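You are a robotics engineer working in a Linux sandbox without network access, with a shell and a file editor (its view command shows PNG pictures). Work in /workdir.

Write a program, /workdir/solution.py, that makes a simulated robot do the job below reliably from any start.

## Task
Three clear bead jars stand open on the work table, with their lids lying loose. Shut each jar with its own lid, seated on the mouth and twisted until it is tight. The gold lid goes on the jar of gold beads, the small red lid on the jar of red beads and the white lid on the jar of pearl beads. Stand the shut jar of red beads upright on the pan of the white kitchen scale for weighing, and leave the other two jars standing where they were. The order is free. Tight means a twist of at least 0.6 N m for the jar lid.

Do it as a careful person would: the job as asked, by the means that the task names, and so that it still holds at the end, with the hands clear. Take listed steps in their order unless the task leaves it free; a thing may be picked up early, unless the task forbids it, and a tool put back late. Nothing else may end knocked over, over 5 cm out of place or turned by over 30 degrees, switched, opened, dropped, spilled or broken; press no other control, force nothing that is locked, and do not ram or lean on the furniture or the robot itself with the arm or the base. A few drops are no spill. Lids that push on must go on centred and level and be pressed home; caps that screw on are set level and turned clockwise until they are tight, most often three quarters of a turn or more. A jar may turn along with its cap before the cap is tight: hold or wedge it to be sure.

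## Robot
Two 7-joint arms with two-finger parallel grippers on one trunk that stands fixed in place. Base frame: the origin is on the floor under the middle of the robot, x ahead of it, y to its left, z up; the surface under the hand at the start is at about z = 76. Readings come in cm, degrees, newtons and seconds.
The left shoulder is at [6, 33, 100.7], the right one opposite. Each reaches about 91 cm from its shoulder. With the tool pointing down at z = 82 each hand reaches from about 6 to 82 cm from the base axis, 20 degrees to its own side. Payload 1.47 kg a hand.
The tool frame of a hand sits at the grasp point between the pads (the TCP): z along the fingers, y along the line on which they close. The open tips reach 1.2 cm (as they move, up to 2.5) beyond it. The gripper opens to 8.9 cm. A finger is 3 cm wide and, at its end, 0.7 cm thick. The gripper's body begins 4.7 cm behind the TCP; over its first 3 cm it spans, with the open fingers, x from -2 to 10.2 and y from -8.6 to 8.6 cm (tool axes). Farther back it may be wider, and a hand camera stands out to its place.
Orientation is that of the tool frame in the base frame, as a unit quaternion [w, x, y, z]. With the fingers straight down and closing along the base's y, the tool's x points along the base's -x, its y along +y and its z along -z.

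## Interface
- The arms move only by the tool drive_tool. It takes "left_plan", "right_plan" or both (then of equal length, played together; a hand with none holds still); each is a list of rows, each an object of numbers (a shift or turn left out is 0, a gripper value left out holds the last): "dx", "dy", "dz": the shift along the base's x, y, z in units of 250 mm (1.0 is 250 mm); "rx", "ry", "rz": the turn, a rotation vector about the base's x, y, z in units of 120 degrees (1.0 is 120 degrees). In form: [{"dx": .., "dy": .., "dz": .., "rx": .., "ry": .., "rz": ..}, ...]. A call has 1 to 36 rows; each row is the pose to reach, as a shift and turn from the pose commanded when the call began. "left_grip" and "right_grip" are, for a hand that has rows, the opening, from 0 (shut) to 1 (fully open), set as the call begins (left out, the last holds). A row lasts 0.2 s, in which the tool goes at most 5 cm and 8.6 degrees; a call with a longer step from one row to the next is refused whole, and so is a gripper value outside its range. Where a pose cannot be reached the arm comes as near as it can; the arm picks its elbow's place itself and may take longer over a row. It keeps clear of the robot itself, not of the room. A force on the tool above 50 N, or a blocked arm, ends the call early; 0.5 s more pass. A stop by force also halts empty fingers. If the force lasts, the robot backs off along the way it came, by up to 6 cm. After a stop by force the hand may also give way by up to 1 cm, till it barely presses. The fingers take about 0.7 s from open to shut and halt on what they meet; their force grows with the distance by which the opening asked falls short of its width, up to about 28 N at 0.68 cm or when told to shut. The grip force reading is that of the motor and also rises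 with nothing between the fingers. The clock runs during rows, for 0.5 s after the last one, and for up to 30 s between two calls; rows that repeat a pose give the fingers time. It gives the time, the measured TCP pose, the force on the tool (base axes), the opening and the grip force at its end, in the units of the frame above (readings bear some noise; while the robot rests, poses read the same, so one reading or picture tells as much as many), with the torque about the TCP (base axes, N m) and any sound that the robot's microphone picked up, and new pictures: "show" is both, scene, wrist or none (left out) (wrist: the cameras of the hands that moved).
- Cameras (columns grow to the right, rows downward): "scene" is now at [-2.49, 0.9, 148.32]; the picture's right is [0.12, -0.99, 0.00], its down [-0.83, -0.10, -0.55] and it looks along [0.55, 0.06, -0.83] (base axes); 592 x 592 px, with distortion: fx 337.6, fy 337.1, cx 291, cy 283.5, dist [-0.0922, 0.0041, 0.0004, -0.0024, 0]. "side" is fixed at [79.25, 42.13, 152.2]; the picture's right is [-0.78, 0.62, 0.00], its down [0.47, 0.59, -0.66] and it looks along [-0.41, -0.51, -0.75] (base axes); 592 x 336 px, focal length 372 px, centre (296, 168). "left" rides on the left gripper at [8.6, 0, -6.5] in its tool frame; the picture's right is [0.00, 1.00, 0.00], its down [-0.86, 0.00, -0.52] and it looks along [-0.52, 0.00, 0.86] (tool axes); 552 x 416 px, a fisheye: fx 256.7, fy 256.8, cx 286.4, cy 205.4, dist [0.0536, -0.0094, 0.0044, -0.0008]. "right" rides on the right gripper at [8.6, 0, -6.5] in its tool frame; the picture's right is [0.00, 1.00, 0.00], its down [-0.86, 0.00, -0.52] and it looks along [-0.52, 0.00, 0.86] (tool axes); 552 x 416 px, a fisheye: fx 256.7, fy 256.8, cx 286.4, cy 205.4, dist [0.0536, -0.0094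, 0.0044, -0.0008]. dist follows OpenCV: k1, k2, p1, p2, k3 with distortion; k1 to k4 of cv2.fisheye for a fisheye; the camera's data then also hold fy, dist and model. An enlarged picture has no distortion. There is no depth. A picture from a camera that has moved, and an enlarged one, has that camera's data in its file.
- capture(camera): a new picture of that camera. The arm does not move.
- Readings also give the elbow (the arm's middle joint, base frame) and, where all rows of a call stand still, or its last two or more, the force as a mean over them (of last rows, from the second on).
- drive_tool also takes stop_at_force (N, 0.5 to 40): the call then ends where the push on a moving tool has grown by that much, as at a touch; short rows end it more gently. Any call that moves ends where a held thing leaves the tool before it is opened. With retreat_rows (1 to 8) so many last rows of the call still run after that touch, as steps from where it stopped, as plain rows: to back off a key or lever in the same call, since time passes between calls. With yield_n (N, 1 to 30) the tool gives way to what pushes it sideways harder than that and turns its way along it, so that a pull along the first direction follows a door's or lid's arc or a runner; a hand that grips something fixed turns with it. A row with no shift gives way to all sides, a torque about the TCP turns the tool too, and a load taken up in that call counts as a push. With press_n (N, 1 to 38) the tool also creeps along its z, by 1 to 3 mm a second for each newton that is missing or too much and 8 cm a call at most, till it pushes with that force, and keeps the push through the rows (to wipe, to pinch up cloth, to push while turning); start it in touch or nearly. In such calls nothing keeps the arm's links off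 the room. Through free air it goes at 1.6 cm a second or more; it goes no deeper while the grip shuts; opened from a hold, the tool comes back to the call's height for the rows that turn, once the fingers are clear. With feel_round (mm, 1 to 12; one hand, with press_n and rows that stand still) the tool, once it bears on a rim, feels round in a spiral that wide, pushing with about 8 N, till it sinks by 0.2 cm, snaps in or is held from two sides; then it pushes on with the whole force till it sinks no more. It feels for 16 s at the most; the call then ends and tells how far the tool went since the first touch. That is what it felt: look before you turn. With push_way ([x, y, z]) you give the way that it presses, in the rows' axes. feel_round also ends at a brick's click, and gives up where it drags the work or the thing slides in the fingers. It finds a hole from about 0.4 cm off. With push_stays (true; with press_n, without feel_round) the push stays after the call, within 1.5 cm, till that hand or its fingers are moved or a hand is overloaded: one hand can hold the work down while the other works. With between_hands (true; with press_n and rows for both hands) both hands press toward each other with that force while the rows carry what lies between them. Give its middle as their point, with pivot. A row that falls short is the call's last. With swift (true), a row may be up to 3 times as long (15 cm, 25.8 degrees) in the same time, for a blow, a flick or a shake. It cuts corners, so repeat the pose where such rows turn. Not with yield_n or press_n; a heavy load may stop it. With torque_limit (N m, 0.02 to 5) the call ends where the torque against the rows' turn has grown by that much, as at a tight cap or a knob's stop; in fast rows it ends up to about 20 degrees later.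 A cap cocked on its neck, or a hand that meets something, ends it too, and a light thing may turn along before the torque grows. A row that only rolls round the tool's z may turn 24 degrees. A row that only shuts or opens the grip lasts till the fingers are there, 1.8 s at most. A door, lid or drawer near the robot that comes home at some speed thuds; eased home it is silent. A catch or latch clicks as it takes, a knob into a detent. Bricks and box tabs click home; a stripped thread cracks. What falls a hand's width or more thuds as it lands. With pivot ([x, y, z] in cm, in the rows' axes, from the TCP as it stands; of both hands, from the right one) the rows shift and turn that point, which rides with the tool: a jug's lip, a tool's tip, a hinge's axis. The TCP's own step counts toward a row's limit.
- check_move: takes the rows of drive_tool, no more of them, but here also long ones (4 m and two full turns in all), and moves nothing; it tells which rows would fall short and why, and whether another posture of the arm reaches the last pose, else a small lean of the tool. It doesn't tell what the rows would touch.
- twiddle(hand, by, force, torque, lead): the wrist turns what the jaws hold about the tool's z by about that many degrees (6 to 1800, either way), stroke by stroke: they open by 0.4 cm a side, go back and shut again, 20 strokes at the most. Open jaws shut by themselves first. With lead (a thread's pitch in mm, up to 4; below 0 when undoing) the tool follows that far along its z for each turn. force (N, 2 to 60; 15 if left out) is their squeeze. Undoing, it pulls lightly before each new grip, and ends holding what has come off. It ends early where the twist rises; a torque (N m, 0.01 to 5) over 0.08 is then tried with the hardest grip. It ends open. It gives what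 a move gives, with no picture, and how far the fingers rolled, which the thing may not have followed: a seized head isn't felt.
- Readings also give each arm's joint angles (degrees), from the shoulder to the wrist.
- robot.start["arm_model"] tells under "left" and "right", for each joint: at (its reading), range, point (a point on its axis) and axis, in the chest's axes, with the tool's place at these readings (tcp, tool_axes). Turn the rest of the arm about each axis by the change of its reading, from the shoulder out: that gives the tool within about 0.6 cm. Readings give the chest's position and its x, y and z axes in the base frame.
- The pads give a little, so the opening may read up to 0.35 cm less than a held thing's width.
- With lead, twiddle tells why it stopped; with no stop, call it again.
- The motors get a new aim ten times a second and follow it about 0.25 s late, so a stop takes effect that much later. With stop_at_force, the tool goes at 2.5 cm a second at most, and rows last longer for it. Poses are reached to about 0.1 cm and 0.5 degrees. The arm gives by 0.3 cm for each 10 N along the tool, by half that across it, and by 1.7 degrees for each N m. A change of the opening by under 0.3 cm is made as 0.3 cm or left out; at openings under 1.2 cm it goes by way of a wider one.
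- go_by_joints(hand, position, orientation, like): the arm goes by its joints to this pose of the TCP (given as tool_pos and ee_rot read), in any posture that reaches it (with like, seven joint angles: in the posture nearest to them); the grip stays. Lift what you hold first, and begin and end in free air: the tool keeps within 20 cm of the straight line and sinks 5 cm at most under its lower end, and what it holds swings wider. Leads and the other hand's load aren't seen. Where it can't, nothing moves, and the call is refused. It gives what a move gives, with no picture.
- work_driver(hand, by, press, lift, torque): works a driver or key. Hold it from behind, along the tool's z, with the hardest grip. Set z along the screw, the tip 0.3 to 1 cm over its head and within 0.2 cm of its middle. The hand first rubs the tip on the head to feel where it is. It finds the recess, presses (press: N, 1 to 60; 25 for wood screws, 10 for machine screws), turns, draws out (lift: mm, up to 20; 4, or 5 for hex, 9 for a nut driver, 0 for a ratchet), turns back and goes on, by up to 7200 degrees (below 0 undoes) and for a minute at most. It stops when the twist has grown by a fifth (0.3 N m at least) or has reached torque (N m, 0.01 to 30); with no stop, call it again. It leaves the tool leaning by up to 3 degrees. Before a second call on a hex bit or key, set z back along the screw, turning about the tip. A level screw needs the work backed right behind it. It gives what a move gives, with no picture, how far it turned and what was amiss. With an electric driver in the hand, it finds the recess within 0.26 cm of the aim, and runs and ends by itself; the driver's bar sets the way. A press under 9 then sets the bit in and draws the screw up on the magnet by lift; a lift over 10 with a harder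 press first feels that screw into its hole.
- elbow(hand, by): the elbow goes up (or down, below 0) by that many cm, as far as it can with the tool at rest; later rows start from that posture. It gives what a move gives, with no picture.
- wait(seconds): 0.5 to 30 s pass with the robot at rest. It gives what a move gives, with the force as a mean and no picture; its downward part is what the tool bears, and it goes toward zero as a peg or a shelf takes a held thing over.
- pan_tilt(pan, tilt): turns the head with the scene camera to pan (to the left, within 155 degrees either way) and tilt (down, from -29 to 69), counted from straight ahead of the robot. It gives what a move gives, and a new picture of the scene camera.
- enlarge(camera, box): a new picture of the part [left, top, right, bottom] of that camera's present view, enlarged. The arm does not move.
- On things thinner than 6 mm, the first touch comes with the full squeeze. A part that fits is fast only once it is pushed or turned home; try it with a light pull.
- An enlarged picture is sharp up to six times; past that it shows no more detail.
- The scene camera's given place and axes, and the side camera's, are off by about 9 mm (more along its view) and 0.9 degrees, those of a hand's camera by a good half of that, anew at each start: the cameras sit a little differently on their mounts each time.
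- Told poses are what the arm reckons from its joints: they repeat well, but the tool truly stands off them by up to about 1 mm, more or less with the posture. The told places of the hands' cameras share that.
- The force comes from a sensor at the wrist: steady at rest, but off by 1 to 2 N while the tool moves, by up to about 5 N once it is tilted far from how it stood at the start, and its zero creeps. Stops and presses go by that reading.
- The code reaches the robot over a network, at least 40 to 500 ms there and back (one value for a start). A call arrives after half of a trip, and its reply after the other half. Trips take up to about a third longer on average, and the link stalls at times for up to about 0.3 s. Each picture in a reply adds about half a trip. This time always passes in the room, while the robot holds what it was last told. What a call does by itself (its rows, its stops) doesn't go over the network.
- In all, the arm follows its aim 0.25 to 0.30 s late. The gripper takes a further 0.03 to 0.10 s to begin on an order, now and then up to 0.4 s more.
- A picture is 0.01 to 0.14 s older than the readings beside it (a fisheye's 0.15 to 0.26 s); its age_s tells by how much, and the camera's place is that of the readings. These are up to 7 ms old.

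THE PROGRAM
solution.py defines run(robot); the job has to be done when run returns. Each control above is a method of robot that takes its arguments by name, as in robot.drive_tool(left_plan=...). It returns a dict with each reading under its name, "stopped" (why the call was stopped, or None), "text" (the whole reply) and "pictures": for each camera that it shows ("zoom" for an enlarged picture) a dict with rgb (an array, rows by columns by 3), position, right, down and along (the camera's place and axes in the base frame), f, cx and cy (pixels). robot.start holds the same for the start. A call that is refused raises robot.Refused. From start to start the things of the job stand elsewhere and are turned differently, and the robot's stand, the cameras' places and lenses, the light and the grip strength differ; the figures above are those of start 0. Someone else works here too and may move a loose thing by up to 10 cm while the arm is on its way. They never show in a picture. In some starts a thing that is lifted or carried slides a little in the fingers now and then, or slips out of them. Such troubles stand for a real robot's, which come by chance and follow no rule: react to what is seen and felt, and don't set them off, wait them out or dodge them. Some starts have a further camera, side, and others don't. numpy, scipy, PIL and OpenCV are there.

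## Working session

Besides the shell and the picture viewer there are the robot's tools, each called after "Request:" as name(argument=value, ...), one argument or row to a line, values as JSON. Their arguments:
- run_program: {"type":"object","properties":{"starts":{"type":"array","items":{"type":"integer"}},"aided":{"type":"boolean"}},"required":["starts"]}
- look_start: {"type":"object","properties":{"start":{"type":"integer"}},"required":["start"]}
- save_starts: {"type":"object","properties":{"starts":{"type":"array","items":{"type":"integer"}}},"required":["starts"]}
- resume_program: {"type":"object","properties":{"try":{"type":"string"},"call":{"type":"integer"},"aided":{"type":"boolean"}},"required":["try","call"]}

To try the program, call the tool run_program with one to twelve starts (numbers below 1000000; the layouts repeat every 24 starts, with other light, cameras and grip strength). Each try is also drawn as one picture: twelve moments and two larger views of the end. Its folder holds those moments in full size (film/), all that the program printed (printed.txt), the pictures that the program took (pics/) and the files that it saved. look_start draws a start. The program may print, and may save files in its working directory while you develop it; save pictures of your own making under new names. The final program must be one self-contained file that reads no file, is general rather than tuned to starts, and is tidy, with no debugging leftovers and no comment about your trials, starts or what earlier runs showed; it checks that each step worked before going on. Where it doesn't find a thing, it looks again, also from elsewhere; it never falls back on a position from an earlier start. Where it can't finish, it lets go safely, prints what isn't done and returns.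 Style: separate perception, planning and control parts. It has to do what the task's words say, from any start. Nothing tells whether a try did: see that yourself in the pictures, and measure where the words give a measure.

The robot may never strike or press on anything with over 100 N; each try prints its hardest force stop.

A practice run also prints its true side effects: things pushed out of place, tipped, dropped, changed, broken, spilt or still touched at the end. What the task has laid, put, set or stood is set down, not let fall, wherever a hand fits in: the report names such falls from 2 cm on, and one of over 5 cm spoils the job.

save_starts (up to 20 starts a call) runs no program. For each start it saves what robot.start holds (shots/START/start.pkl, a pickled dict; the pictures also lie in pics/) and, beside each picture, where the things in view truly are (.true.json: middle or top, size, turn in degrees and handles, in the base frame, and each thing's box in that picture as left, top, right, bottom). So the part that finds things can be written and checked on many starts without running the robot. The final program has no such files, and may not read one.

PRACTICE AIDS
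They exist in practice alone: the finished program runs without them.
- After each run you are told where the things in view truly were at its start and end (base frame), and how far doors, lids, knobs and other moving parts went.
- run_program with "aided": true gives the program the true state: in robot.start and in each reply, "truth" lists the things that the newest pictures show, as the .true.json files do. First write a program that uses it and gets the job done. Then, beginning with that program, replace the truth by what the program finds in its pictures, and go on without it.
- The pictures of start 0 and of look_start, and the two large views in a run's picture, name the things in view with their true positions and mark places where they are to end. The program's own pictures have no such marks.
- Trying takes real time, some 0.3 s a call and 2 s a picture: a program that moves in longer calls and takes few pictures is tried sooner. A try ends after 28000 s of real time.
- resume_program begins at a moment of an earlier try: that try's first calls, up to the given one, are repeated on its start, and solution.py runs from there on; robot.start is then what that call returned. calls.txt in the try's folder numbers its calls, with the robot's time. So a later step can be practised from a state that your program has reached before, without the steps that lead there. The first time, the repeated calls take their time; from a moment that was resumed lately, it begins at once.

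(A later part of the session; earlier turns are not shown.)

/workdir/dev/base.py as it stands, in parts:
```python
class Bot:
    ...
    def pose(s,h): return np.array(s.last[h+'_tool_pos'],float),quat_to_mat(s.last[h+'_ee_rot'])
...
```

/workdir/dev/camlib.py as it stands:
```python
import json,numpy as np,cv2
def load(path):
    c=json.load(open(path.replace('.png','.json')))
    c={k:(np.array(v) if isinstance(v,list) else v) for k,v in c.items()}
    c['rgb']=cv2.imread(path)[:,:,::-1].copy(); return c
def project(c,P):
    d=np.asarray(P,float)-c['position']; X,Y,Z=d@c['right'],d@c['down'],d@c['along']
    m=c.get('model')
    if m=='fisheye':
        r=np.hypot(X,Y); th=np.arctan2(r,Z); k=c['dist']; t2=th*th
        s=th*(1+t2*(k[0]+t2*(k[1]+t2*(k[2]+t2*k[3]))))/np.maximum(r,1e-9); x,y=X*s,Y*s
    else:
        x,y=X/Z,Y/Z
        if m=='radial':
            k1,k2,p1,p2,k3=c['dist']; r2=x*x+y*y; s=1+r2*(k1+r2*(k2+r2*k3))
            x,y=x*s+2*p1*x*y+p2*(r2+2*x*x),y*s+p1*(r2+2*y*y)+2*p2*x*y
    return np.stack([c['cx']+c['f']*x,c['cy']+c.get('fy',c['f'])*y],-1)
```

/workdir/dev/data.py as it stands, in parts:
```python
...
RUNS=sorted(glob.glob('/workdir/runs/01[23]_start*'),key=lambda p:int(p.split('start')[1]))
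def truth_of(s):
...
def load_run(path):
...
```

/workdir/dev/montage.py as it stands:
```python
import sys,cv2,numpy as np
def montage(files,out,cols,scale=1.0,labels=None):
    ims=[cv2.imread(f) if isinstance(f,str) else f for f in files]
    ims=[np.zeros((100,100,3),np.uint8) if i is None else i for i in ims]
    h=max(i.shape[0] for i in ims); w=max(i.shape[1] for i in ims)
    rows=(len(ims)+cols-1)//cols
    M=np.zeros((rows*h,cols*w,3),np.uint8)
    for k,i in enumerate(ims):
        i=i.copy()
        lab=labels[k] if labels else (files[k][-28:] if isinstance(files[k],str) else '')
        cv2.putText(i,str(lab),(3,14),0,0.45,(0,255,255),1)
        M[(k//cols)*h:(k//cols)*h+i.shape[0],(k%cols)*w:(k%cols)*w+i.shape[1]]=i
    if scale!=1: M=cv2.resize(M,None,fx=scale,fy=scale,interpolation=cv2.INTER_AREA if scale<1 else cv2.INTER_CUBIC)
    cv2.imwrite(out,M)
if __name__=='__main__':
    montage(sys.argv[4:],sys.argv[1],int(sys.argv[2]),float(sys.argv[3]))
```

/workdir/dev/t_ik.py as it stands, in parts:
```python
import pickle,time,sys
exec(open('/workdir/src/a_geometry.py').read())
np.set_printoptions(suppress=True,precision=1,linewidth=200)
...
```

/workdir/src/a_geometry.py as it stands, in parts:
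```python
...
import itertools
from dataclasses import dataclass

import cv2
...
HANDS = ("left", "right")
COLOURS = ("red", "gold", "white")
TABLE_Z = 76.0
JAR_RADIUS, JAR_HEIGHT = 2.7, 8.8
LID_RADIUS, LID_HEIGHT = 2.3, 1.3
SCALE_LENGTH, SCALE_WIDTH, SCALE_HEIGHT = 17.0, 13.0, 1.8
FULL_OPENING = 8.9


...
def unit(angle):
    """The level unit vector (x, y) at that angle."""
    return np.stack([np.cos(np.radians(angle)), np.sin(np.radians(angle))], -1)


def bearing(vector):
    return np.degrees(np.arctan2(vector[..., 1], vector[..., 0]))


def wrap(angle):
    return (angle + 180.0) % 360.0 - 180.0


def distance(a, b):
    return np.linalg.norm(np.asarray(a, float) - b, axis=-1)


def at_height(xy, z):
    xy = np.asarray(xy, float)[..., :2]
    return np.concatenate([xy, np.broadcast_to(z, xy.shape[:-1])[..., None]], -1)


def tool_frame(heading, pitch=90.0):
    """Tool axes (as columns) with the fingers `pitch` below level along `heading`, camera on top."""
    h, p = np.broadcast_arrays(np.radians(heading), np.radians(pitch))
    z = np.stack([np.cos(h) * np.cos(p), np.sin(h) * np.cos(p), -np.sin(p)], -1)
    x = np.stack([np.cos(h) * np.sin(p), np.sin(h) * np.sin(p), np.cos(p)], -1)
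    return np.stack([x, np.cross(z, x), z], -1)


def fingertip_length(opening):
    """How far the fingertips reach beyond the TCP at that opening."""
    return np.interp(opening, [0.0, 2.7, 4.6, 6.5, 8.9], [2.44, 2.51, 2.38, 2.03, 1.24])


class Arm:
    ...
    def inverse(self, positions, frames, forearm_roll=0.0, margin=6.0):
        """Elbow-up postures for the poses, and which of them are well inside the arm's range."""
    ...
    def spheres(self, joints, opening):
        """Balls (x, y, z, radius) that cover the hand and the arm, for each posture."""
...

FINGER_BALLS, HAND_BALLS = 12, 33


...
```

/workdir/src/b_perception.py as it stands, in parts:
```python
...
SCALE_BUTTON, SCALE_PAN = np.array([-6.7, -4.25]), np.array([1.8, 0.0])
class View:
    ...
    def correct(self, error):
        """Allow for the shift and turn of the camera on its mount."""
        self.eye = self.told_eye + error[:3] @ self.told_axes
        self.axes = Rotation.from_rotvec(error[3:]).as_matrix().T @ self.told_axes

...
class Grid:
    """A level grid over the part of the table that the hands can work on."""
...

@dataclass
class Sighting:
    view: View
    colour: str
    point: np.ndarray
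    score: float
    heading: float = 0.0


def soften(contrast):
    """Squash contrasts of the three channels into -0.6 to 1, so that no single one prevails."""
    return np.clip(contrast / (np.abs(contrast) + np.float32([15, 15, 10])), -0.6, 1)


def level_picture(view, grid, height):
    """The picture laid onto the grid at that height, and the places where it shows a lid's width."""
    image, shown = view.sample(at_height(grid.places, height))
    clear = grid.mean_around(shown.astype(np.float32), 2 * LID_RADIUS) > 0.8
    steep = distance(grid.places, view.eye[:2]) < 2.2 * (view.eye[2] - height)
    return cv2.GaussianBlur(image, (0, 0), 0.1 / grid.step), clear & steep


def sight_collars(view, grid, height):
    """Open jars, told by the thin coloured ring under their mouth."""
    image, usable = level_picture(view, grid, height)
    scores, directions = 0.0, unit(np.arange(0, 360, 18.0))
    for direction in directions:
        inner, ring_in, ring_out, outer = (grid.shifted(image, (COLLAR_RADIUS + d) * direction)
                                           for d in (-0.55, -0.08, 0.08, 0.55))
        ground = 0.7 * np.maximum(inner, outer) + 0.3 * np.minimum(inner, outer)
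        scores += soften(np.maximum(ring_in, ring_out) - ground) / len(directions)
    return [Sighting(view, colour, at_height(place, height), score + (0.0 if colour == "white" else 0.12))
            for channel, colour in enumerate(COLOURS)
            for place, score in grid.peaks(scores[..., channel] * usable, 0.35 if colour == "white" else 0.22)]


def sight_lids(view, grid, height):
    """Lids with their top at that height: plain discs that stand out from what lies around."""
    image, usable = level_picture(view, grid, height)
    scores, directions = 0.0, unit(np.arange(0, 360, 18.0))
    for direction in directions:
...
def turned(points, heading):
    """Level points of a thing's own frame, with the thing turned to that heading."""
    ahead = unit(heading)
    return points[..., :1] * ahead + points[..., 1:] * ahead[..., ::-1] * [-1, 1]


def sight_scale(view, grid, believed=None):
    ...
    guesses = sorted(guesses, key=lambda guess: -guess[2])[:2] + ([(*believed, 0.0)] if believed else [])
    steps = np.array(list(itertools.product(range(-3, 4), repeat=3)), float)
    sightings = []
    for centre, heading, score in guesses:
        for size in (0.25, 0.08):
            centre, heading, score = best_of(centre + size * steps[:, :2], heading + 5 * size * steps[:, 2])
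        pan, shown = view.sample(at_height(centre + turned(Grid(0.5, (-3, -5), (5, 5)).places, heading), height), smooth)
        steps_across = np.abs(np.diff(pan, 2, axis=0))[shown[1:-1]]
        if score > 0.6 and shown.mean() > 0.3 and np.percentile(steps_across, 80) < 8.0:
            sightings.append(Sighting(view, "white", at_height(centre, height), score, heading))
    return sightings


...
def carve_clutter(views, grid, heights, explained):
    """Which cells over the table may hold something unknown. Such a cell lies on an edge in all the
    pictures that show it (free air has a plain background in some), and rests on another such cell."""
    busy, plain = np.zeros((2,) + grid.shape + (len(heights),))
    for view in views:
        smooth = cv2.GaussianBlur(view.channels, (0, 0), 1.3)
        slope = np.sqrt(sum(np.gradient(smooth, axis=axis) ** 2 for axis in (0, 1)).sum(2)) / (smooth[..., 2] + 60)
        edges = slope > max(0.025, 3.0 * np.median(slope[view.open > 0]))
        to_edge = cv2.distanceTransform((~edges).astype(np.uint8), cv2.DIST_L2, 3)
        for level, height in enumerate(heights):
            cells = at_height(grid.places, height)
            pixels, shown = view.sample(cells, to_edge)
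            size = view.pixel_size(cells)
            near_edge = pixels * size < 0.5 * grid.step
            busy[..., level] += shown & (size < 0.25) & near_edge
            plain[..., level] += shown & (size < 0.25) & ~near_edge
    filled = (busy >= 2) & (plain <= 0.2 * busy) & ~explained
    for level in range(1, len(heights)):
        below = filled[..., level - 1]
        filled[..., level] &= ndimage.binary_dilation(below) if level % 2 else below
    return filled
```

View /tmp/m1.png

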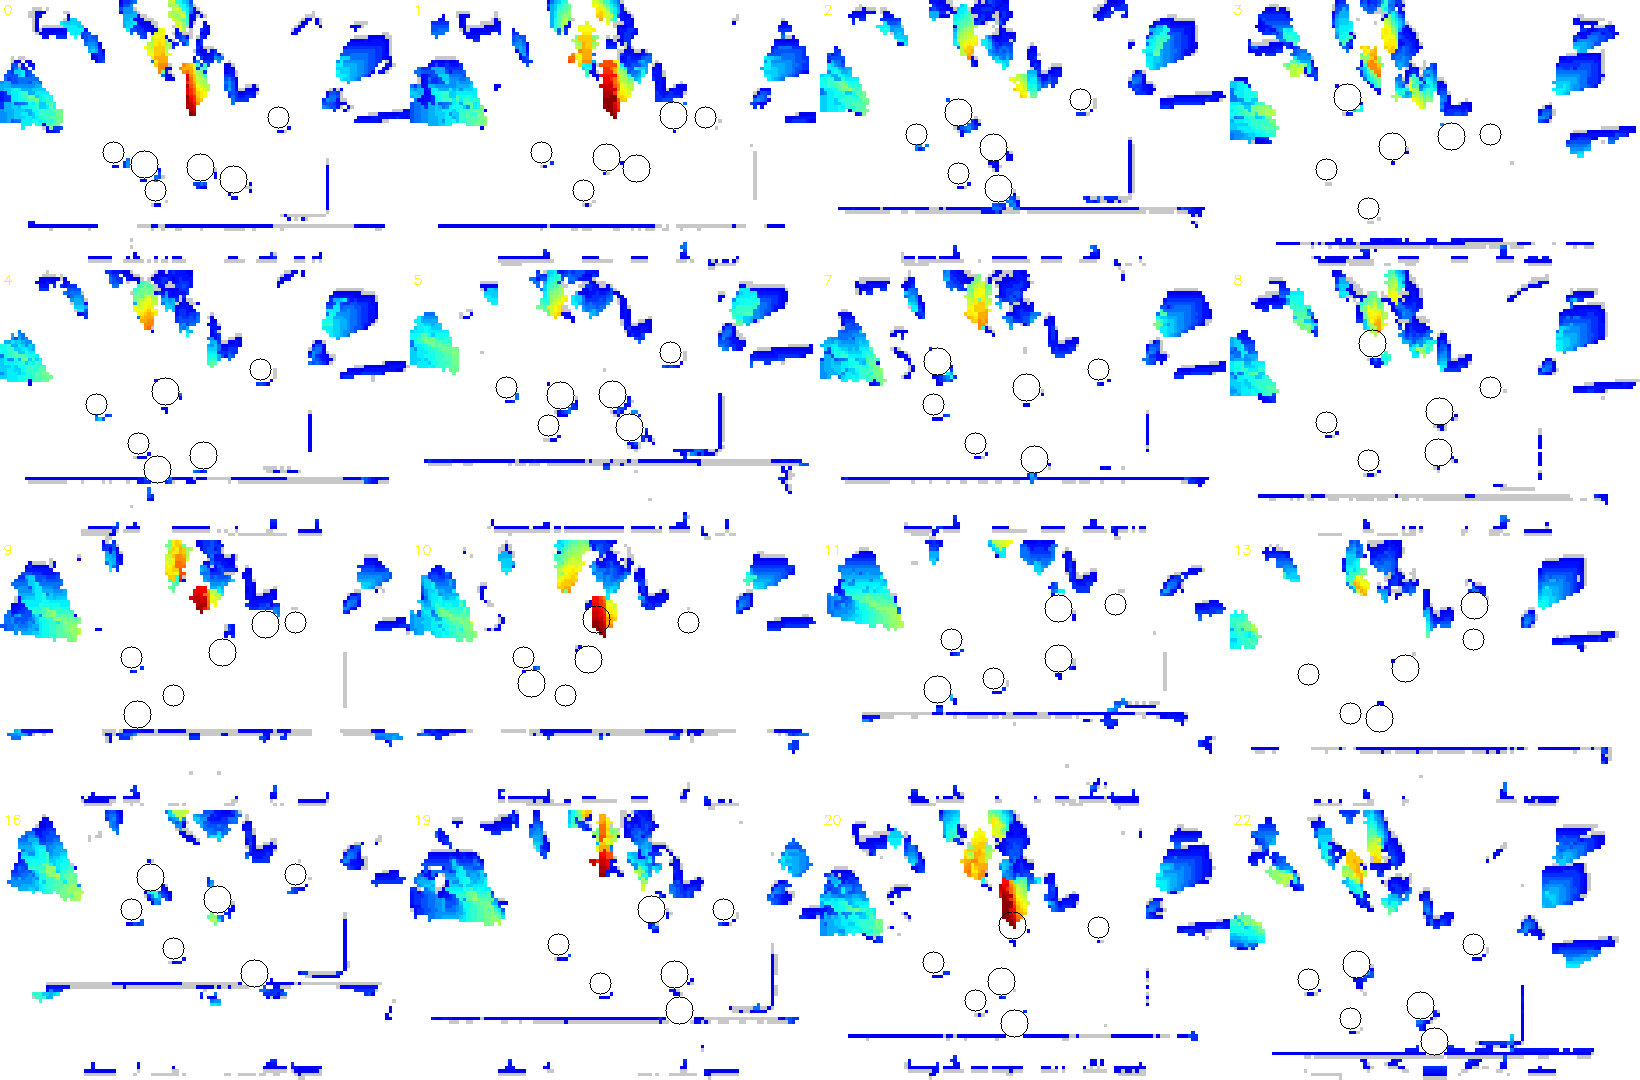

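```bash
cd /workdir && python3 - <<'E'
s=open('src/b_perception.py').read()
s=s.replace('''    busy, plain = np.zeros((2,) + grid.shape + (len(heights),))
''','''    busy, plain, from_hand = np.zeros((3,) + grid.shape + (len(heights),))
''')
s=s.replace('''            near_edge = pixels * size < 0.5 * grid.step
            busy[..., level] += shown & (size < 0.25) & near_edge
            plain[..., level] += shown & (size < 0.25) & ~near_edge
    filled = (busy >= 2) & (plain <= 0.2 * busy) & ~explained
''','''            shown &= size < 0.25
            near_edge = pixels * size < 0.5 * grid.step
            busy[..., level] += shown & near_edge
            plain[..., level] += shown & ~near_edge
            from_hand[..., level] += shown & (view.camera in HANDS)
    filled = (busy >= 2) & (from_hand > 0) & (plain <= 0.2 * busy) & ~explained
''')
s=s.replace("        if score > 0.6 and shown.mean()","        if score > 0.68 and shown.mean()")
s+='''

@dataclass
class Table:
    """What is on the table. `feet` holds the middle of the underside of each jar and loose lid,
    under (kind, colour); `homes` holds where the jars that the robot has shifted belong."""
    feet: dict = field(default_factory=dict)
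    homes: dict = field(default_factory=dict)
    shut: set = field(default_factory=set)
    scale: tuple = None
    clutter_distance: np.ndarray = None
    bare: np.ndarray = None
    known_top: list = field(default_factory=list)

    CELLS, LEVELS = Grid(1.0), TABLE_Z + np.arange(30.0)

    def with_thing_at(self, thing, foot):
        return replace(self, feet={**self.feet, thing: foot})

    def pan(self):
        return at_height(self.scale[0] + turned(SCALE_PAN, self.scale[1]), TABLE_Z + SCALE_HEIGHT)

    def room(self, balls, without=()):
        """How far each ball is from the nearest jar, lid or scale."""
        level, height = balls[..., :2], balls[..., 2]
        gaps = [np.full(height.shape, 50.0)]
        for thing, foot in self.feet.items():
            if thing not in without:
                radius, tall = SIZES[thing[0]]
                gaps.append(np.hypot(np.maximum(distance(level, foot[:2]) - radius, 0),
                                     np.maximum(height - foot[2] - tall, 0)))
        if self.scale and "scale" not in without:
            local = turned(level - self.scale[0], -self.scale[1])
            aside = distance(np.maximum(np.abs(local) - [SCALE_LENGTH / 2 - 2, SCALE_WIDTH / 2 - 2], 0), 0) - 2
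            gaps.append(np.hypot(np.maximum(aside, 0), np.maximum(height - TABLE_Z - SCALE_HEIGHT, 0)))
            gaps.append(np.hypot(np.maximum(distance(local, SCALE_BUTTON) - 1.5, 0),
                                 np.maximum(height - TABLE_Z - SCALE_HEIGHT - 0.8, 0)))
        return np.min(gaps, 0) - balls[..., 3]

    def room_in_clutter(self, balls):
        cells = np.moveaxis(balls[..., :3] - np.r_[self.CELLS.low, TABLE_Z], -1, 0)
        return ndimage.map_coordinates(self.clutter_distance, cells, order=1, cval=20.0) - balls[..., 3]

    def map_clutter(self, views):
        """Note where other things stand in the way, and where the table is bare."""
        places = np.broadcast_to(self.CELLS.places[:, :, None], self.CELLS.shape + (len(self.LEVELS), 2))
        cells = np.concatenate([at_height(places, self.LEVELS), np.zeros(places.shape[:3] + (1,))], 3)
        filled = carve_clutter(views, self.CELLS, self.LEVELS, self.room(cells) < 1.6)
        parts, count = ndimage.label(filled, np.ones((3, 3, 3)))
        filled &= (np.bincount(parts.ravel()) >= 25)[parts]
        self.bare = ndimage.distance_transform_edt(~filled[..., :2].any(2))
        filled[..., :3] = False
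        self.clutter_distance = ndimage.distance_transform_edt(~filled) if filled.any() else np.full(filled.shape, 20.0)
        self.known_top = [foot[:2] for foot in self.feet.values()] + ([self.scale[0]] if self.scale else [])

    def free_spots(self, thing):
        """Bare places for that thing, within the part of the table top that is known to bear things."""
        corners = np.float32([place + [ahead, 0] for place in self.known_top for ahead in (0, 6)])
        hull = cv2.convexHull(corners)
        spots = self.CELLS.places[::3, ::3][self.bare[::3, ::3] > 4.0]
        spots = at_height(spots[[cv2.pointPolygonTest(hull, (x, y), False) >= 0 for x, y in spots]], TABLE_Z)
        clear = self.room(np.c_[spots, np.full(len(spots), JAR_RADIUS)], [thing]) > 2.0
        for colour, home in self.homes.items():
            if ("jar", colour) != thing:
                clear &= distance(spots, home) > 8.0
        return spots[clear]
'''
open('src/b_perception.py','w').write(s)
s=open('src/a_geometry.py').read()
s=s.replace("from dataclasses import dataclass\n","from dataclasses import dataclass, field, replace\n")
s=s.replace("FULL_OPENING = 8.9\n","""SHUT_JAR_HEIGHT = 9.15
SIZES = {"jar": (JAR_RADIUS, SHUT_JAR_HEIGHT), "lid": (LID_RADIUS, LID_HEIGHT)}
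FULL_OPENING = 8.9
""")
s=s.replace("FINGER_BALLS, HAND_BALLS = 12, 33\n","FINGER_BALLS = 12\n")
open('src/a_geometry.py','w').write(s)
E
cat > src/c_planning.py <<'E'


# ======================================================================================
# Planning. A pose is (x, y, z, heading, pitch) of the TCP; costs are infinite where
# a pose is out of reach or touches something, and grow as its room shrinks.
# ======================================================================================

PARKED = {"left": np.array([38.0, 47.0, 106.0, -100.0, 90.0]), "right": np.array([38.0, -47.0, 106.0, 100.0, 90.0])}
TRAVEL_Z = 98.0
OPEN_FOR = {"jar": 7.3, "lid": 6.4}
OPEN_TO_REGRIP = 5.6
SIDE_GRIPS = ((13.0, 4.8, 0.0), (14.0, 5.6, 1.0))  # pitch, height over the jar's foot, cost
STROKES = ((30, -30, 0.0), (15, -40, 0.3), (40, -15, 0.3), (20, -20, 0.8), (0, -35, 1.2), (35, 0, 1.2))
CARRY_COST = 8.0


def other_hand(hand):
    return HANDS[1 - HANDS.index(hand)]


def make_poses(points, z, heading, pitch):
    points = np.asarray(points, float)
    return np.stack(np.broadcast_arrays(points[..., 0], points[..., 1], z, heading, pitch), -1).astype(float)


def raised(poses, z):
    return make_poses(poses, z, poses[..., 3], poses[..., 4])


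def top_grip(kind, foot, heading, pitch):
    """The pose for taking a jar or a lid from above, with the fingers straight down or leaning."""
    sine, cosine = np.sin(np.radians(pitch)), np.cos(np.radians(pitch))
    height = 6.3 if kind == "jar" else 0.2 + fingertip_length(2 * LID_RADIUS) * sine + 1.55 * cosine
    return make_poses(foot[:2] - 1.5 * np.asarray(cosine)[..., None] * unit(heading), foot[2] + height, heading, pitch)


def side_grip(foot, heading, pitch, height):
    """The pose for holding a jar still, with its mouth left free."""
    return make_poses(foot[:2] - 1.0 * unit(heading), foot[2] + height, heading, pitch)


def load_spheres(kind, feet):
    """Balls that cover a carried jar or lid."""
    ring = unit(np.arange(0, 360, 45.0))
    balls = [(*(1.7 * way), 0.65, 0.65) for way in ring]
    if kind == "jar":
        balls = [(*(1.9 * way), 0.9, 0.9) for way in ring] + [(0, 0, 3.0, 2.8), (0, 0, 6.4, 2.8)]
    return np.array(balls) + np.c_[feet, np.zeros(len(feet))][:, None]


def gap_between(balls, others):
    """For each set of balls, its distance from the other arm. Finger may come close to finger."""
    squares = (balls[..., :3] ** 2).sum(-1)[..., None] + (others[:, :3] ** 2).sum(1) - 2 * balls[..., :3] @ others[:, :3].T
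    gaps = np.sqrt(np.maximum(squares, 0)) - balls[..., 3:] - others[:, 3]
    gaps[..., :FINGER_BALLS, :FINGER_BALLS] += 1.5
    return gaps.min((-2, -1))


def pinch(room, least):
    return np.where(room < least, np.inf, 4.0 * np.maximum(1 - (room - least) / 1.5, 0) ** 2)


@dataclass
class Carry:
    """Take a thing from above and set it down elsewhere, without turning it."""
    cost: float
    hand: str
    thing: tuple
    grip: np.ndarray
    route: np.ndarray
    goal: np.ndarray


@dataclass
class Capping:
    """Hold a jar with one hand and screw its lid on with the other, in strokes between two headings."""
    cost: float
    hand: str
    colour: str
    hold: np.ndarray
    stroke: tuple
    grip: np.ndarray = None
    route: np.ndarray = None


class Planner:
    def __init__(self, arms):
        self.arms = arms
        self.parked = {hand: self.postures(hand, PARKED[hand][None])[0][0] for hand in HANDS}
        self.setbacks = []

    def unwound(self, hand, poses):
        """The poses with headings between which the wrist can turn without passing its stop."""
        outward = bearing(poses[..., :2] - self.arms[hand].shoulder[:2])
        return make_poses(poses, poses[..., 2], outward + wrap(poses[..., 3] - outward), poses[..., 4])

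    def postures(self, hand, poses):
        """Joint angles for the poses, and which are in reach. A level hand needs a rolled forearm."""
        arm = self.arms[hand]
        aside = wrap(poses[:, 3] - bearing(poses[:, :2] - arm.shoulder[:2])) * arm.axes[0, 2]
        roll = np.where(poses[:, 4] < 40, np.sign(aside) * 100.0, 0.0)
        return arm.inverse(poses[:, :3], tool_frame(poses[:, 3], poses[:, 4]), roll)

    def resting(self, hand):
        return self.arms[hand].spheres(self.parked[hand], OPEN_FOR["jar"])[0]

    def assess(self, table, hand, poses, opening, without, other, load=None):
        """The cost of each pose, given the balls of the other arm and of any load."""
        arm, shape, poses = self.arms[hand], poses.shape[:-1], poses.reshape(-1, 5)
        joints, reached = self.postures(hand, poses)
        balls = arm.spheres(joints, opening)
        reached &= (balls[:, FINGER_BALLS:, 2] - balls[:, FINGER_BALLS:, 3]).min(1) > TABLE_Z + 0.2
        if load is not None:
            balls = np.concatenate([balls, load], 1)
        to_limits = np.minimum(joints - arm.limits[:, 0], arm.limits[:, 1] - joints).min(1)
        cost = np.maximum(1 - to_limits / 20, 0) + 2 * np.maximum(1 - (joints[:, 3] - 40) / 15, 0)
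        cost += np.maximum(1 - np.abs(joints[:, 5]) / 20, 0) * np.abs(np.sin(np.radians(joints[:, 4]))) * 6
        cost += pinch(table.room(balls, without).min(1), 0.3) + pinch(gap_between(balls, other), 0.3)
        cost += 4.0 * np.clip(1.0 - table.room_in_clutter(balls).min(1), 0, 4)
        return np.where(reached, cost, np.inf).reshape(shape)

    def assess_descent(self, table, hand, poses, opening, without, other):
        """The cost of coming straight down onto each pose from the travelling height."""
        column = np.stack([raised(poses, z) for z in np.linspace(poses[..., 2], TRAVEL_Z, 4)])
        return self.assess(table, hand, column, opening, without, other).max(0)

    def swing_is_clear(self, table, hand, start, end, other):
        """Whether the arm can go straight from one posture to another."""
        balls = self.arms[hand].spheres(np.linspace(start, end, 20), OPEN_FOR["jar"])
        return table.room(balls).min() > 2.0 and gap_between(balls, other).min() > 1.0

    def shyness(self, what, hand, headings):
        """An extra cost for going about something in a way that has already failed."""
        return sum(6.0 * (np.abs(wrap(headings - heading)) < 20) for failed, by, heading in self.setbacks
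                   if (failed, by) == (what, hand))

    def route(self, table, hand, thing, start, end, lifts, other):
        """Cost and poses of the best level way for a held thing, at the first lift that has a good one."""
        start, end = self.unwound(hand, start), self.unwound(hand, end)
        steps = max(2, int(distance(start[:2], end[:2]) / 1.6))
        along = (end[:2] - start[:2]) / steps
        across = 1.6 * unit(bearing(along) + 90)
        rows, columns = np.meshgrid(np.arange(-7, steps + 8), np.arange(-13, 14), indexing="ij")
        places = (start[:2] + rows[..., None] * along + columns[..., None] * across).reshape(-1, 2)
        share = distance(places, start[:2]) / (distance(places, start[:2]) + distance(places, end[:2]) + 1e-9)
        cells = np.arange(rows.size).reshape(rows.shape)
        first, last = cells[7, 13], cells[7 + steps, 13]
        pairs = ((cells[1:], cells[:-1]), (cells[:, 1:], cells[:, :-1]),
                 (cells[1:, 1:], cells[:-1, :-1]), (cells[1:, :-1], cells[:-1, 1:]))
        one, two = (np.concatenate([pair[side].ravel() for pair in pairs]) for side in (0, 1))
        best = np.inf, None
        for number, lift in enumerate(lifts):
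            poses = make_poses(places, start[2] + lift, start[3] + share * (end[3] - start[3]), start[4])
            load = load_spheres(thing[0], poses[:, :3] - start[:3] + table.feet[thing])
            costs = self.assess(table, hand, poses, 2 * SIZES[thing[0]][0], [thing], other, load)
            weights = distance(places[one], places[two]) * (1 + costs[one] + costs[two])
            usable = np.isfinite(weights)
            graph = sparse.coo_matrix((weights[usable], (one[usable], two[usable])), (rows.size,) * 2)
            lengths, before = csgraph.dijkstra(graph, directed=False, indices=first, return_predecessors=True)
            if np.isfinite(lengths[last]):
                path = [last]
                while path[-1] != first:
                    path.append(before[path[-1]])
                cost = lengths[last] / 40 + 0.5 * costs[path].max() + 1.5 * number
                if cost < best[0]:
                    way = poses[path[::-1]]
                    way[1:-1] = (way[:-2] + 2 * way[1:-1] + way[2:]) / 4
                    best = cost, way
            if best[0] < 1.5 * (number + 2):
                break
        return best

    def carry(self, table, thing, goal):
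        """The best way to bring a jar or a lid to that foot point, or None."""
        kind, foot = thing[0], table.feet[thing]
        headings, pitches = (a.ravel() for a in np.meshgrid(np.arange(-180, 180, 10.0), [90.0, 80.0, 70.0, 60.0, 50.0]))
        takes, puts = top_grip(kind, foot, headings, pitches), top_grip(kind, goal, headings, pitches)
        options = []
        for hand in HANDS:
            other = self.resting(other_hand(hand))
            costs = sum(self.assess_descent(table, hand, poses, OPEN_FOR[kind], [thing], other) for poses in (takes, puts))
            costs = costs + (90 - pitches) / 15 + self.shyness(thing, hand, headings)
            costs[np.abs(self.unwound(hand, takes)[:, 3] - self.unwound(hand, puts)[:, 3]) > 1] = np.inf
            options += [(costs[n], hand, n) for n in np.flatnonzero(np.isfinite(costs))]
        lifts = (3.0,) if max(goal[2], foot[2]) > TABLE_Z + 1 else (1.3, 3.2)
        if kind == "lid":
            lifts = (3.2, 11.0)
        best = None
        for cost, hand, n in sorted(options)[:8]:
            if best and best.cost < cost + 2.0:
                break
            extra, route = self.route(table, hand, thing, takes[n], puts[n], lifts, self.resting(other_hand(hand)))
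            if cost + extra < (best.cost if best else np.inf):
                best = Carry(cost + extra, hand, thing, takes[n], route, goal)
        return best

    def holds(self, table, colour, hand):
        """The ways to hold a jar where it stands while `hand` screws, best first."""
        jar, lid, holder = ("jar", colour), ("lid", colour), other_hand(hand)
        foot, headings = table.feet[jar], np.arange(-130, 131, 10.0)
        screwing_z = top_grip("lid", foot, 0.0, 90.0)[2] + SHUT_JAR_HEIGHT - LID_HEIGHT
        poses = np.concatenate([side_grip(foot, headings, pitch, height) for pitch, height, _ in SIDE_GRIPS])
        costs = self.assess_descent(table, holder, poses, OPEN_FOR["jar"], [jar], self.resting(hand))
        costs += np.repeat([grip[2] for grip in SIDE_GRIPS], len(headings)) + self.shyness(jar, holder, poses[:, 3])
        turns = np.array([np.linspace(first, last, 4) for first, last, _ in STROKES])
        options = []
        for n in np.argsort(costs)[:min(8, np.isfinite(costs).sum())]:
            middle = self.unwound(hand, make_poses(foot, 0.0, poses[n, 3], 90.0))[3]
            screwing = make_poses(foot, screwing_z + np.array([0.0, 3.0])[:, None, None], middle + turns, 90.0)
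            extra = self.assess(table, hand, screwing, OPEN_TO_REGRIP, [jar, lid], self.holding(holder, poses[n]))
            extra[np.abs(self.unwound(hand, screwing)[..., 3] - screwing[..., 3]) > 1] = np.inf
            extra = extra.max((0, 2)) + [stroke[2] for stroke in STROKES]
            if np.isfinite(extra.min()):
                stroke = tuple(middle + turns[np.argmin(extra), [0, -1]])
                options.append(Capping(costs[n] + extra.min(), hand, colour, poses[n], stroke))
        return sorted(options, key=lambda option: option.cost)

    def holding(self, hand, pose):
        return self.arms[hand].spheres(self.postures(hand, pose[None])[0], 2 * JAR_RADIUS)[0]

    def with_lid(self, table, plan):
        """The plan with a way to fetch the lid while the jar is held, or None."""
        hand, lid = plan.hand, ("lid", plan.colour)
        other = self.holding(other_hand(hand), plan.hold)
        grips = self.unwound(hand, top_grip("lid", table.feet[lid], np.arange(-180, 180, 10.0), 90.0))
        over_jar = top_grip("lid", table.feet["jar", plan.colour], np.mean(plan.stroke), 90.0)
        costs = self.assess_descent(table, hand, grips, OPEN_FOR["lid"], [lid], other)
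        costs += np.abs(grips[:, 3] - over_jar[3]) / 120 + self.shyness(lid, hand, grips[:, 3])
        for n in np.argsort(costs)[:min(3, np.isfinite(costs).sum())]:
            above = self.postures(hand, raised(grips[[n]], TRAVEL_Z))[0][0]
            if self.swing_is_clear(table, hand, self.parked[hand], above, other):
                extra, route = self.route(table, hand, lid, grips[n], over_jar, (11.0, 15.0, 20.0), other)
                if route is not None:
                    return replace(plan, cost=plan.cost + costs[n] + extra, grip=grips[n], route=route)
        return None

    def capping(self, table, colour):
        """The best way to shut a jar where it stands, or None. If the lid has to be brought
        nearer first, the plan has no grip."""
        options = []
        for hand in HANDS:
            holds = self.holds(table, colour, hand)
            options += [replace(plan, cost=plan.cost + CARRY_COST + 4.0) for plan in holds[:1]]
            for plan in holds[:4]:
                if plan.cost + 1.5 < min(option.cost for option in options):
                    options += filter(None, [self.with_lid(table, plan)])
        return min(options, key=lambda option: option.cost, default=None)

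    def shift(self, table, thing, colour):
        """Cost and carry of moving a thing to where a jar can then be shut most easily, or None."""
        foot, spots = table.feet[thing], table.free_spots(thing)
        spots = spots[distance(spots, foot) > 3.0]
        prospects = []
        for spot in spots[np.argsort(distance(spots, foot))]:
            if any(distance(spot, tried) < 5.0 for _, tried in prospects):
                continue
            plan = self.capping(table.with_thing_at(thing, spot), colour)
            prospects.append((plan.cost + distance(spot, foot) / 10 if plan else np.inf, spot))
            if min(cost for cost, _ in prospects) < 3.5 + distance(spot, foot) / 10:
                break
        trips = 2 if thing[0] == "jar" and thing[1] != "red" and thing[1] not in table.homes else 1
        for cost, spot in sorted(prospects, key=lambda prospect: prospect[0])[:5]:
            carry = self.carry(table, thing, spot) if np.isfinite(cost) else None
            if carry:
                return cost + trips * CARRY_COST + 0.3 * carry.cost, carry
        return None

    def next_step(self, table):
        """What to do next: a Capping, a Carry, or None if nothing more can be done."""
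        for colour in table.shut & set(table.homes):
            carry = self.carry(table, ("jar", colour), table.homes[colour])
            if carry:
                return carry
        waiting = [c for c in COLOURS if c not in table.shut and {("jar", c), ("lid", c)} <= set(table.feet)]
        plans = {colour: self.capping(table, colour) for colour in waiting}
        options = [(plan.cost, plan) for plan in plans.values() if plan and plan.grip is not None]
        if min((cost for cost, _ in options), default=np.inf) > CARRY_COST + 4.0:
            red = table.feet.get(("jar", "red"))
            if "red" in table.shut and red is not None and table.scale and distance(red, table.pan()) > 1.5:
                carry = self.carry(table, ("jar", "red"), table.pan())
                if carry:
                    return carry
            for colour, plan in plans.items():
                things = [("jar", colour)] + ([("lid", colour)] if plan and plan.grip is None else [])
                options += filter(None, [self.shift(table, thing, colour) for thing in things])
        return min(options, key=lambda option: option[0], default=(None, None))[1]
E
cat > dev/t_plan.py <<'E'
exec(open('/workdir/dev/data.py').read())
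CAL=pickle.load(open('/tmp/cal.pkl','rb'))
def true_clutter(o):
    B=[]
    for t in np.linspace(0,1,25): B.append([*(np.array([82.3,13,76.5])*(1-t)+t*np.array([94,13,108])),1.2])
    for a in np.arange(0,360,20): B.append([*(np.array([85,1.5])+5*unit(a)),80,0.7])
    B+=[[73,-37,78,1.6],[73,-37,79.5,1],[69,45.5,79.5,1.8],[87,33,79,1.8]]
    return np.array(B)+[o[0],o[1],0,0]
def simulate(s,table,P,o):
    C=true_clutter(o); out=[]
    for step in range(14):
        t=time.time(); p=P.next_step(table)
        if p is None: break
        if isinstance(p,Carry):
            poses=np.r_[[p.grip],p.route]; B=P.arms[p.hand].spheres(P.postures(p.hand,poses)[0],7.3)
            q=P.postures(p.hand,poses)[0]
            out.append('carry %s%s %s h%.0f p%.0f ->%s c%.1f n%d lift%.1f q6min%.0f clut%.1f [%.0fs]'%(p.thing[0][0],p.thing[1][0],p.hand[0],p.grip[3],p.grip[4],p.goal[:2].round(),p.cost,len(p.route),p.route[0,2]-p.grip[2],q[:,5].min(),gap_between(B,np.r_[np.zeros((12,4)),C]).min(),time.time()-t))
            if p.thing[0]=='jar' and p.thing[1]!='red':
                if p.thing[1] in table.shut: table.homes.pop(p.thing[1])
                else: table.homes.setdefault(p.thing[1],table.feet[p.thing])
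            table.feet[p.thing]=p.goal
        else:
            poses=np.r_[[p.grip],p.route,make_poses(table.feet['jar',p.colour],86.5,np.array(p.stroke),90)]
            B=P.arms[p.hand].spheres(P.postures(p.hand,poses)[0],6.4); H=P.holding(other_hand(p.hand),p.hold); CC=np.r_[np.zeros((12,4)),C]
            out.append('CAP %s %s hold h%.0f z%.1f stroke%s pick%.0f lift%.0f n%d c%.1f clut%.1f [%.0fs]'%(p.colour,p.hand[0],p.hold[3],p.hold[2],np.round(np.array(p.stroke)-p.hold[3]),p.grip[3],p.route[0,2]-p.grip[2],len(p.route),p.cost,min(gap_between(B,CC).min(),gap_between(H,CC)),time.time()-t))
            table.shut.add(p.colour); table.feet.pop(('lid',p.colour))
    done=len(table.shut)==3 and not table.homes and distance(table.feet['jar','red'],table.pan())<1
    print(s,'DONE' if done else 'FAILED','\n    '+'\n    '.join(out),flush=True)
if __name__=='__main__':
  for path in RUNS:
    if int(path.split('start')[1]) not in eval(sys.argv[1]): continue
    s,views,arms,L=load_run(path); T,S=truth_of(s)
    for v in views: v.correct(CAL[s][v.camera])
    table=Table(feet={k:at_height(p,76.) for k,p in T.items()},scale=(S,0.0)); table.map_clutter(views)
    simulate(s,table,Planner(arms),S-[49,-27])
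E
python3 dev/t_plan.py "[0,1,2,3,8]"
```

```text
Traceback (most recent call last):
  File "/workdir/dev/t_plan.py", line 35, in <module>
    simulate(s,table,Planner(arms),S-[49,-27])
                     ~~~~~~~^^^^^^
  File "/workdir/src/c_planning.py", line 89, in __init__
    self.parked = {hand: self.postures(hand, PARKED[hand][None])[0][0] for hand in HANDS}
                         ~~~~~~~~~~~~~^^^^^^^^^^^^^^^^^^^^^^^^^^
  File "/workdir/src/c_planning.py", line 102, in postures
    return arm.inverse(poses[:, :3], tool_frame(poses[:, 3], poses[:, 4]), roll)
           ~~~~~~~~~~~^^^^^^^^^^^^^^^^^^^^^^^^^^^^^^^^^^^^^^^^^^^^^^^^^^^^^^^^^^
  File "/workdir/src/a_geometry.py", line 97, in inverse
    joints = np.tile([0.0, 20.0, 0.0, 105.0, forearm_roll, 75.0, 0.0], (len(positions), 1))
ValueError: setting an array element with a sequence. The requested array has an inhomogeneous shape after 1 dimensions. The detected shape was (7,) + inhomogeneous part.
```

```bash
cd /workdir && python3 - <<'E'
s=open('src/a_geometry.py').read()
s=s.replace('''        joints = np.tile([0.0, 20.0, 0.0, 105.0, forearm_roll, 75.0, 0.0], (len(positions), 1))
''','''        joints = np.tile([0.0, 20.0, 0.0, 105.0, 0.0, 75.0, 0.0], (len(positions), 1))
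        joints[:, 4] = forearm_roll
''')
open('src/a_geometry.py','w').write(s)
E
timeout 550 python3 dev/t_plan.py "[0,1,2,3,8]"
```

```text
0 DONE 
    CAP white l hold h-20 z80.8 stroke[ 30. -30.] pick-20 lift11 n15 c2.8 clut24.3 [1s]
    CAP red r hold h-130 z80.8 stroke[35.  0.] pick-110 lift11 n17 c3.4 clut10.4 [1s]
    CAP gold l hold h0 z80.8 stroke[ 30. -30.] pick20 lift11 n6 c6.4 clut14.0 [0s]
    carry jr r h-110 p90 ->[ 51. -27.] c1.5 n18 lift3.0 q6min44 clut18.3 [0s]
1 DONE 
    CAP white l hold h90 z80.8 stroke[ 30. -30.] pick90 lift11 n11 c1.7 clut18.1 [1s]
    CAP gold l hold h-40 z80.8 stroke[ 30. -30.] pick-40 lift11 n12 c1.9 clut13.7 [1s]
    CAP red r hold h10 z80.8 stroke[ 30. -30.] pick-50 lift11 n6 c2.2 clut8.1 [0s]
    carry jr r h-140 p90 ->[ 51. -32.] c1.2 n15 lift3.0 q6min44 clut15.0 [0s]
2 DONE 
    CAP white l hold h100 z80.8 stroke[ 30. -30.] pick100 lift11 n8 c1.6 clut17.2 [1s]
    CAP gold l hold h80 z80.8 stroke[ 30. -30.] pick50 lift11 n9 c11.5 clut10.3 [1s]
    carry lr r h-40 p80 ->[60. -4.] c1.1 n11 lift3.2 q6min48 clut11.0 [18s]
    CAP red l hold h-50 z80.8 stroke[ 30. -30.] pick-50 lift11 n11 c5.9 clut18.9 [0s]
    carry jr r h-10 p90 ->[ 56. -22.] c1.4 n20 lift3.0 q6min47 clut17.6 [0s]
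3 DONE 
    CAP red r hold h20 z80.8 stroke[ 30. -30.] pick-30 lift11 n8 c2.0 clut10.3 [1s]
    CAP white r hold h-80 z80.8 stroke[ 30. -30.] pick-80 lift11 n12 c2.6 clut11.2 [1s]
    carry jr r h-120 p90 ->[ 46. -22.] c1.3 n15 lift3.0 q6min42 clut12.8 [1s]
    carry jg l h-80 p80 ->[54. 20.] c1.5 n13 lift1.3 q6min39 clut4.9 [4s]
    CAP gold l hold h-10 z80.8 stroke[ 30. -30.] pick40 lift11 n7 c2.0 clut12.0 [0s]
    carry jg l h-80 p80 ->[73. 25.] c1.5 n13 lift1.3 q6min37 clut5.4 [0s]
8 DONE 
    CAP red r hold h-100 z80.8 stroke[ 30. -30.] pick-100 lift11 n11 c1.7 clut9.2 [1s]
    CAP white l hold h-40 z80.8 stroke[ 30. -30.] pick-70 lift11 n13 c2.2 clut24.2 [1s]
    carry jr r h-120 p90 ->[ 51. -22.] c1.2 n15 lift3.0 q6min44 clut16.4 [1s]
    carry jg l h-60 p60 ->[72. 23.] c8.6 n6 lift1.3 q6min40 clut-0.2 [1s]
    CAP gold l hold h20 z80.8 stroke[ 30. -30.] pick90 lift11 n11 c3.1 clut4.6 [0s]
    carry jg l h-60 p60 ->[80. 18.] c8.6 n6 lift1.3 q6min39 clut0.1 [0s]
```

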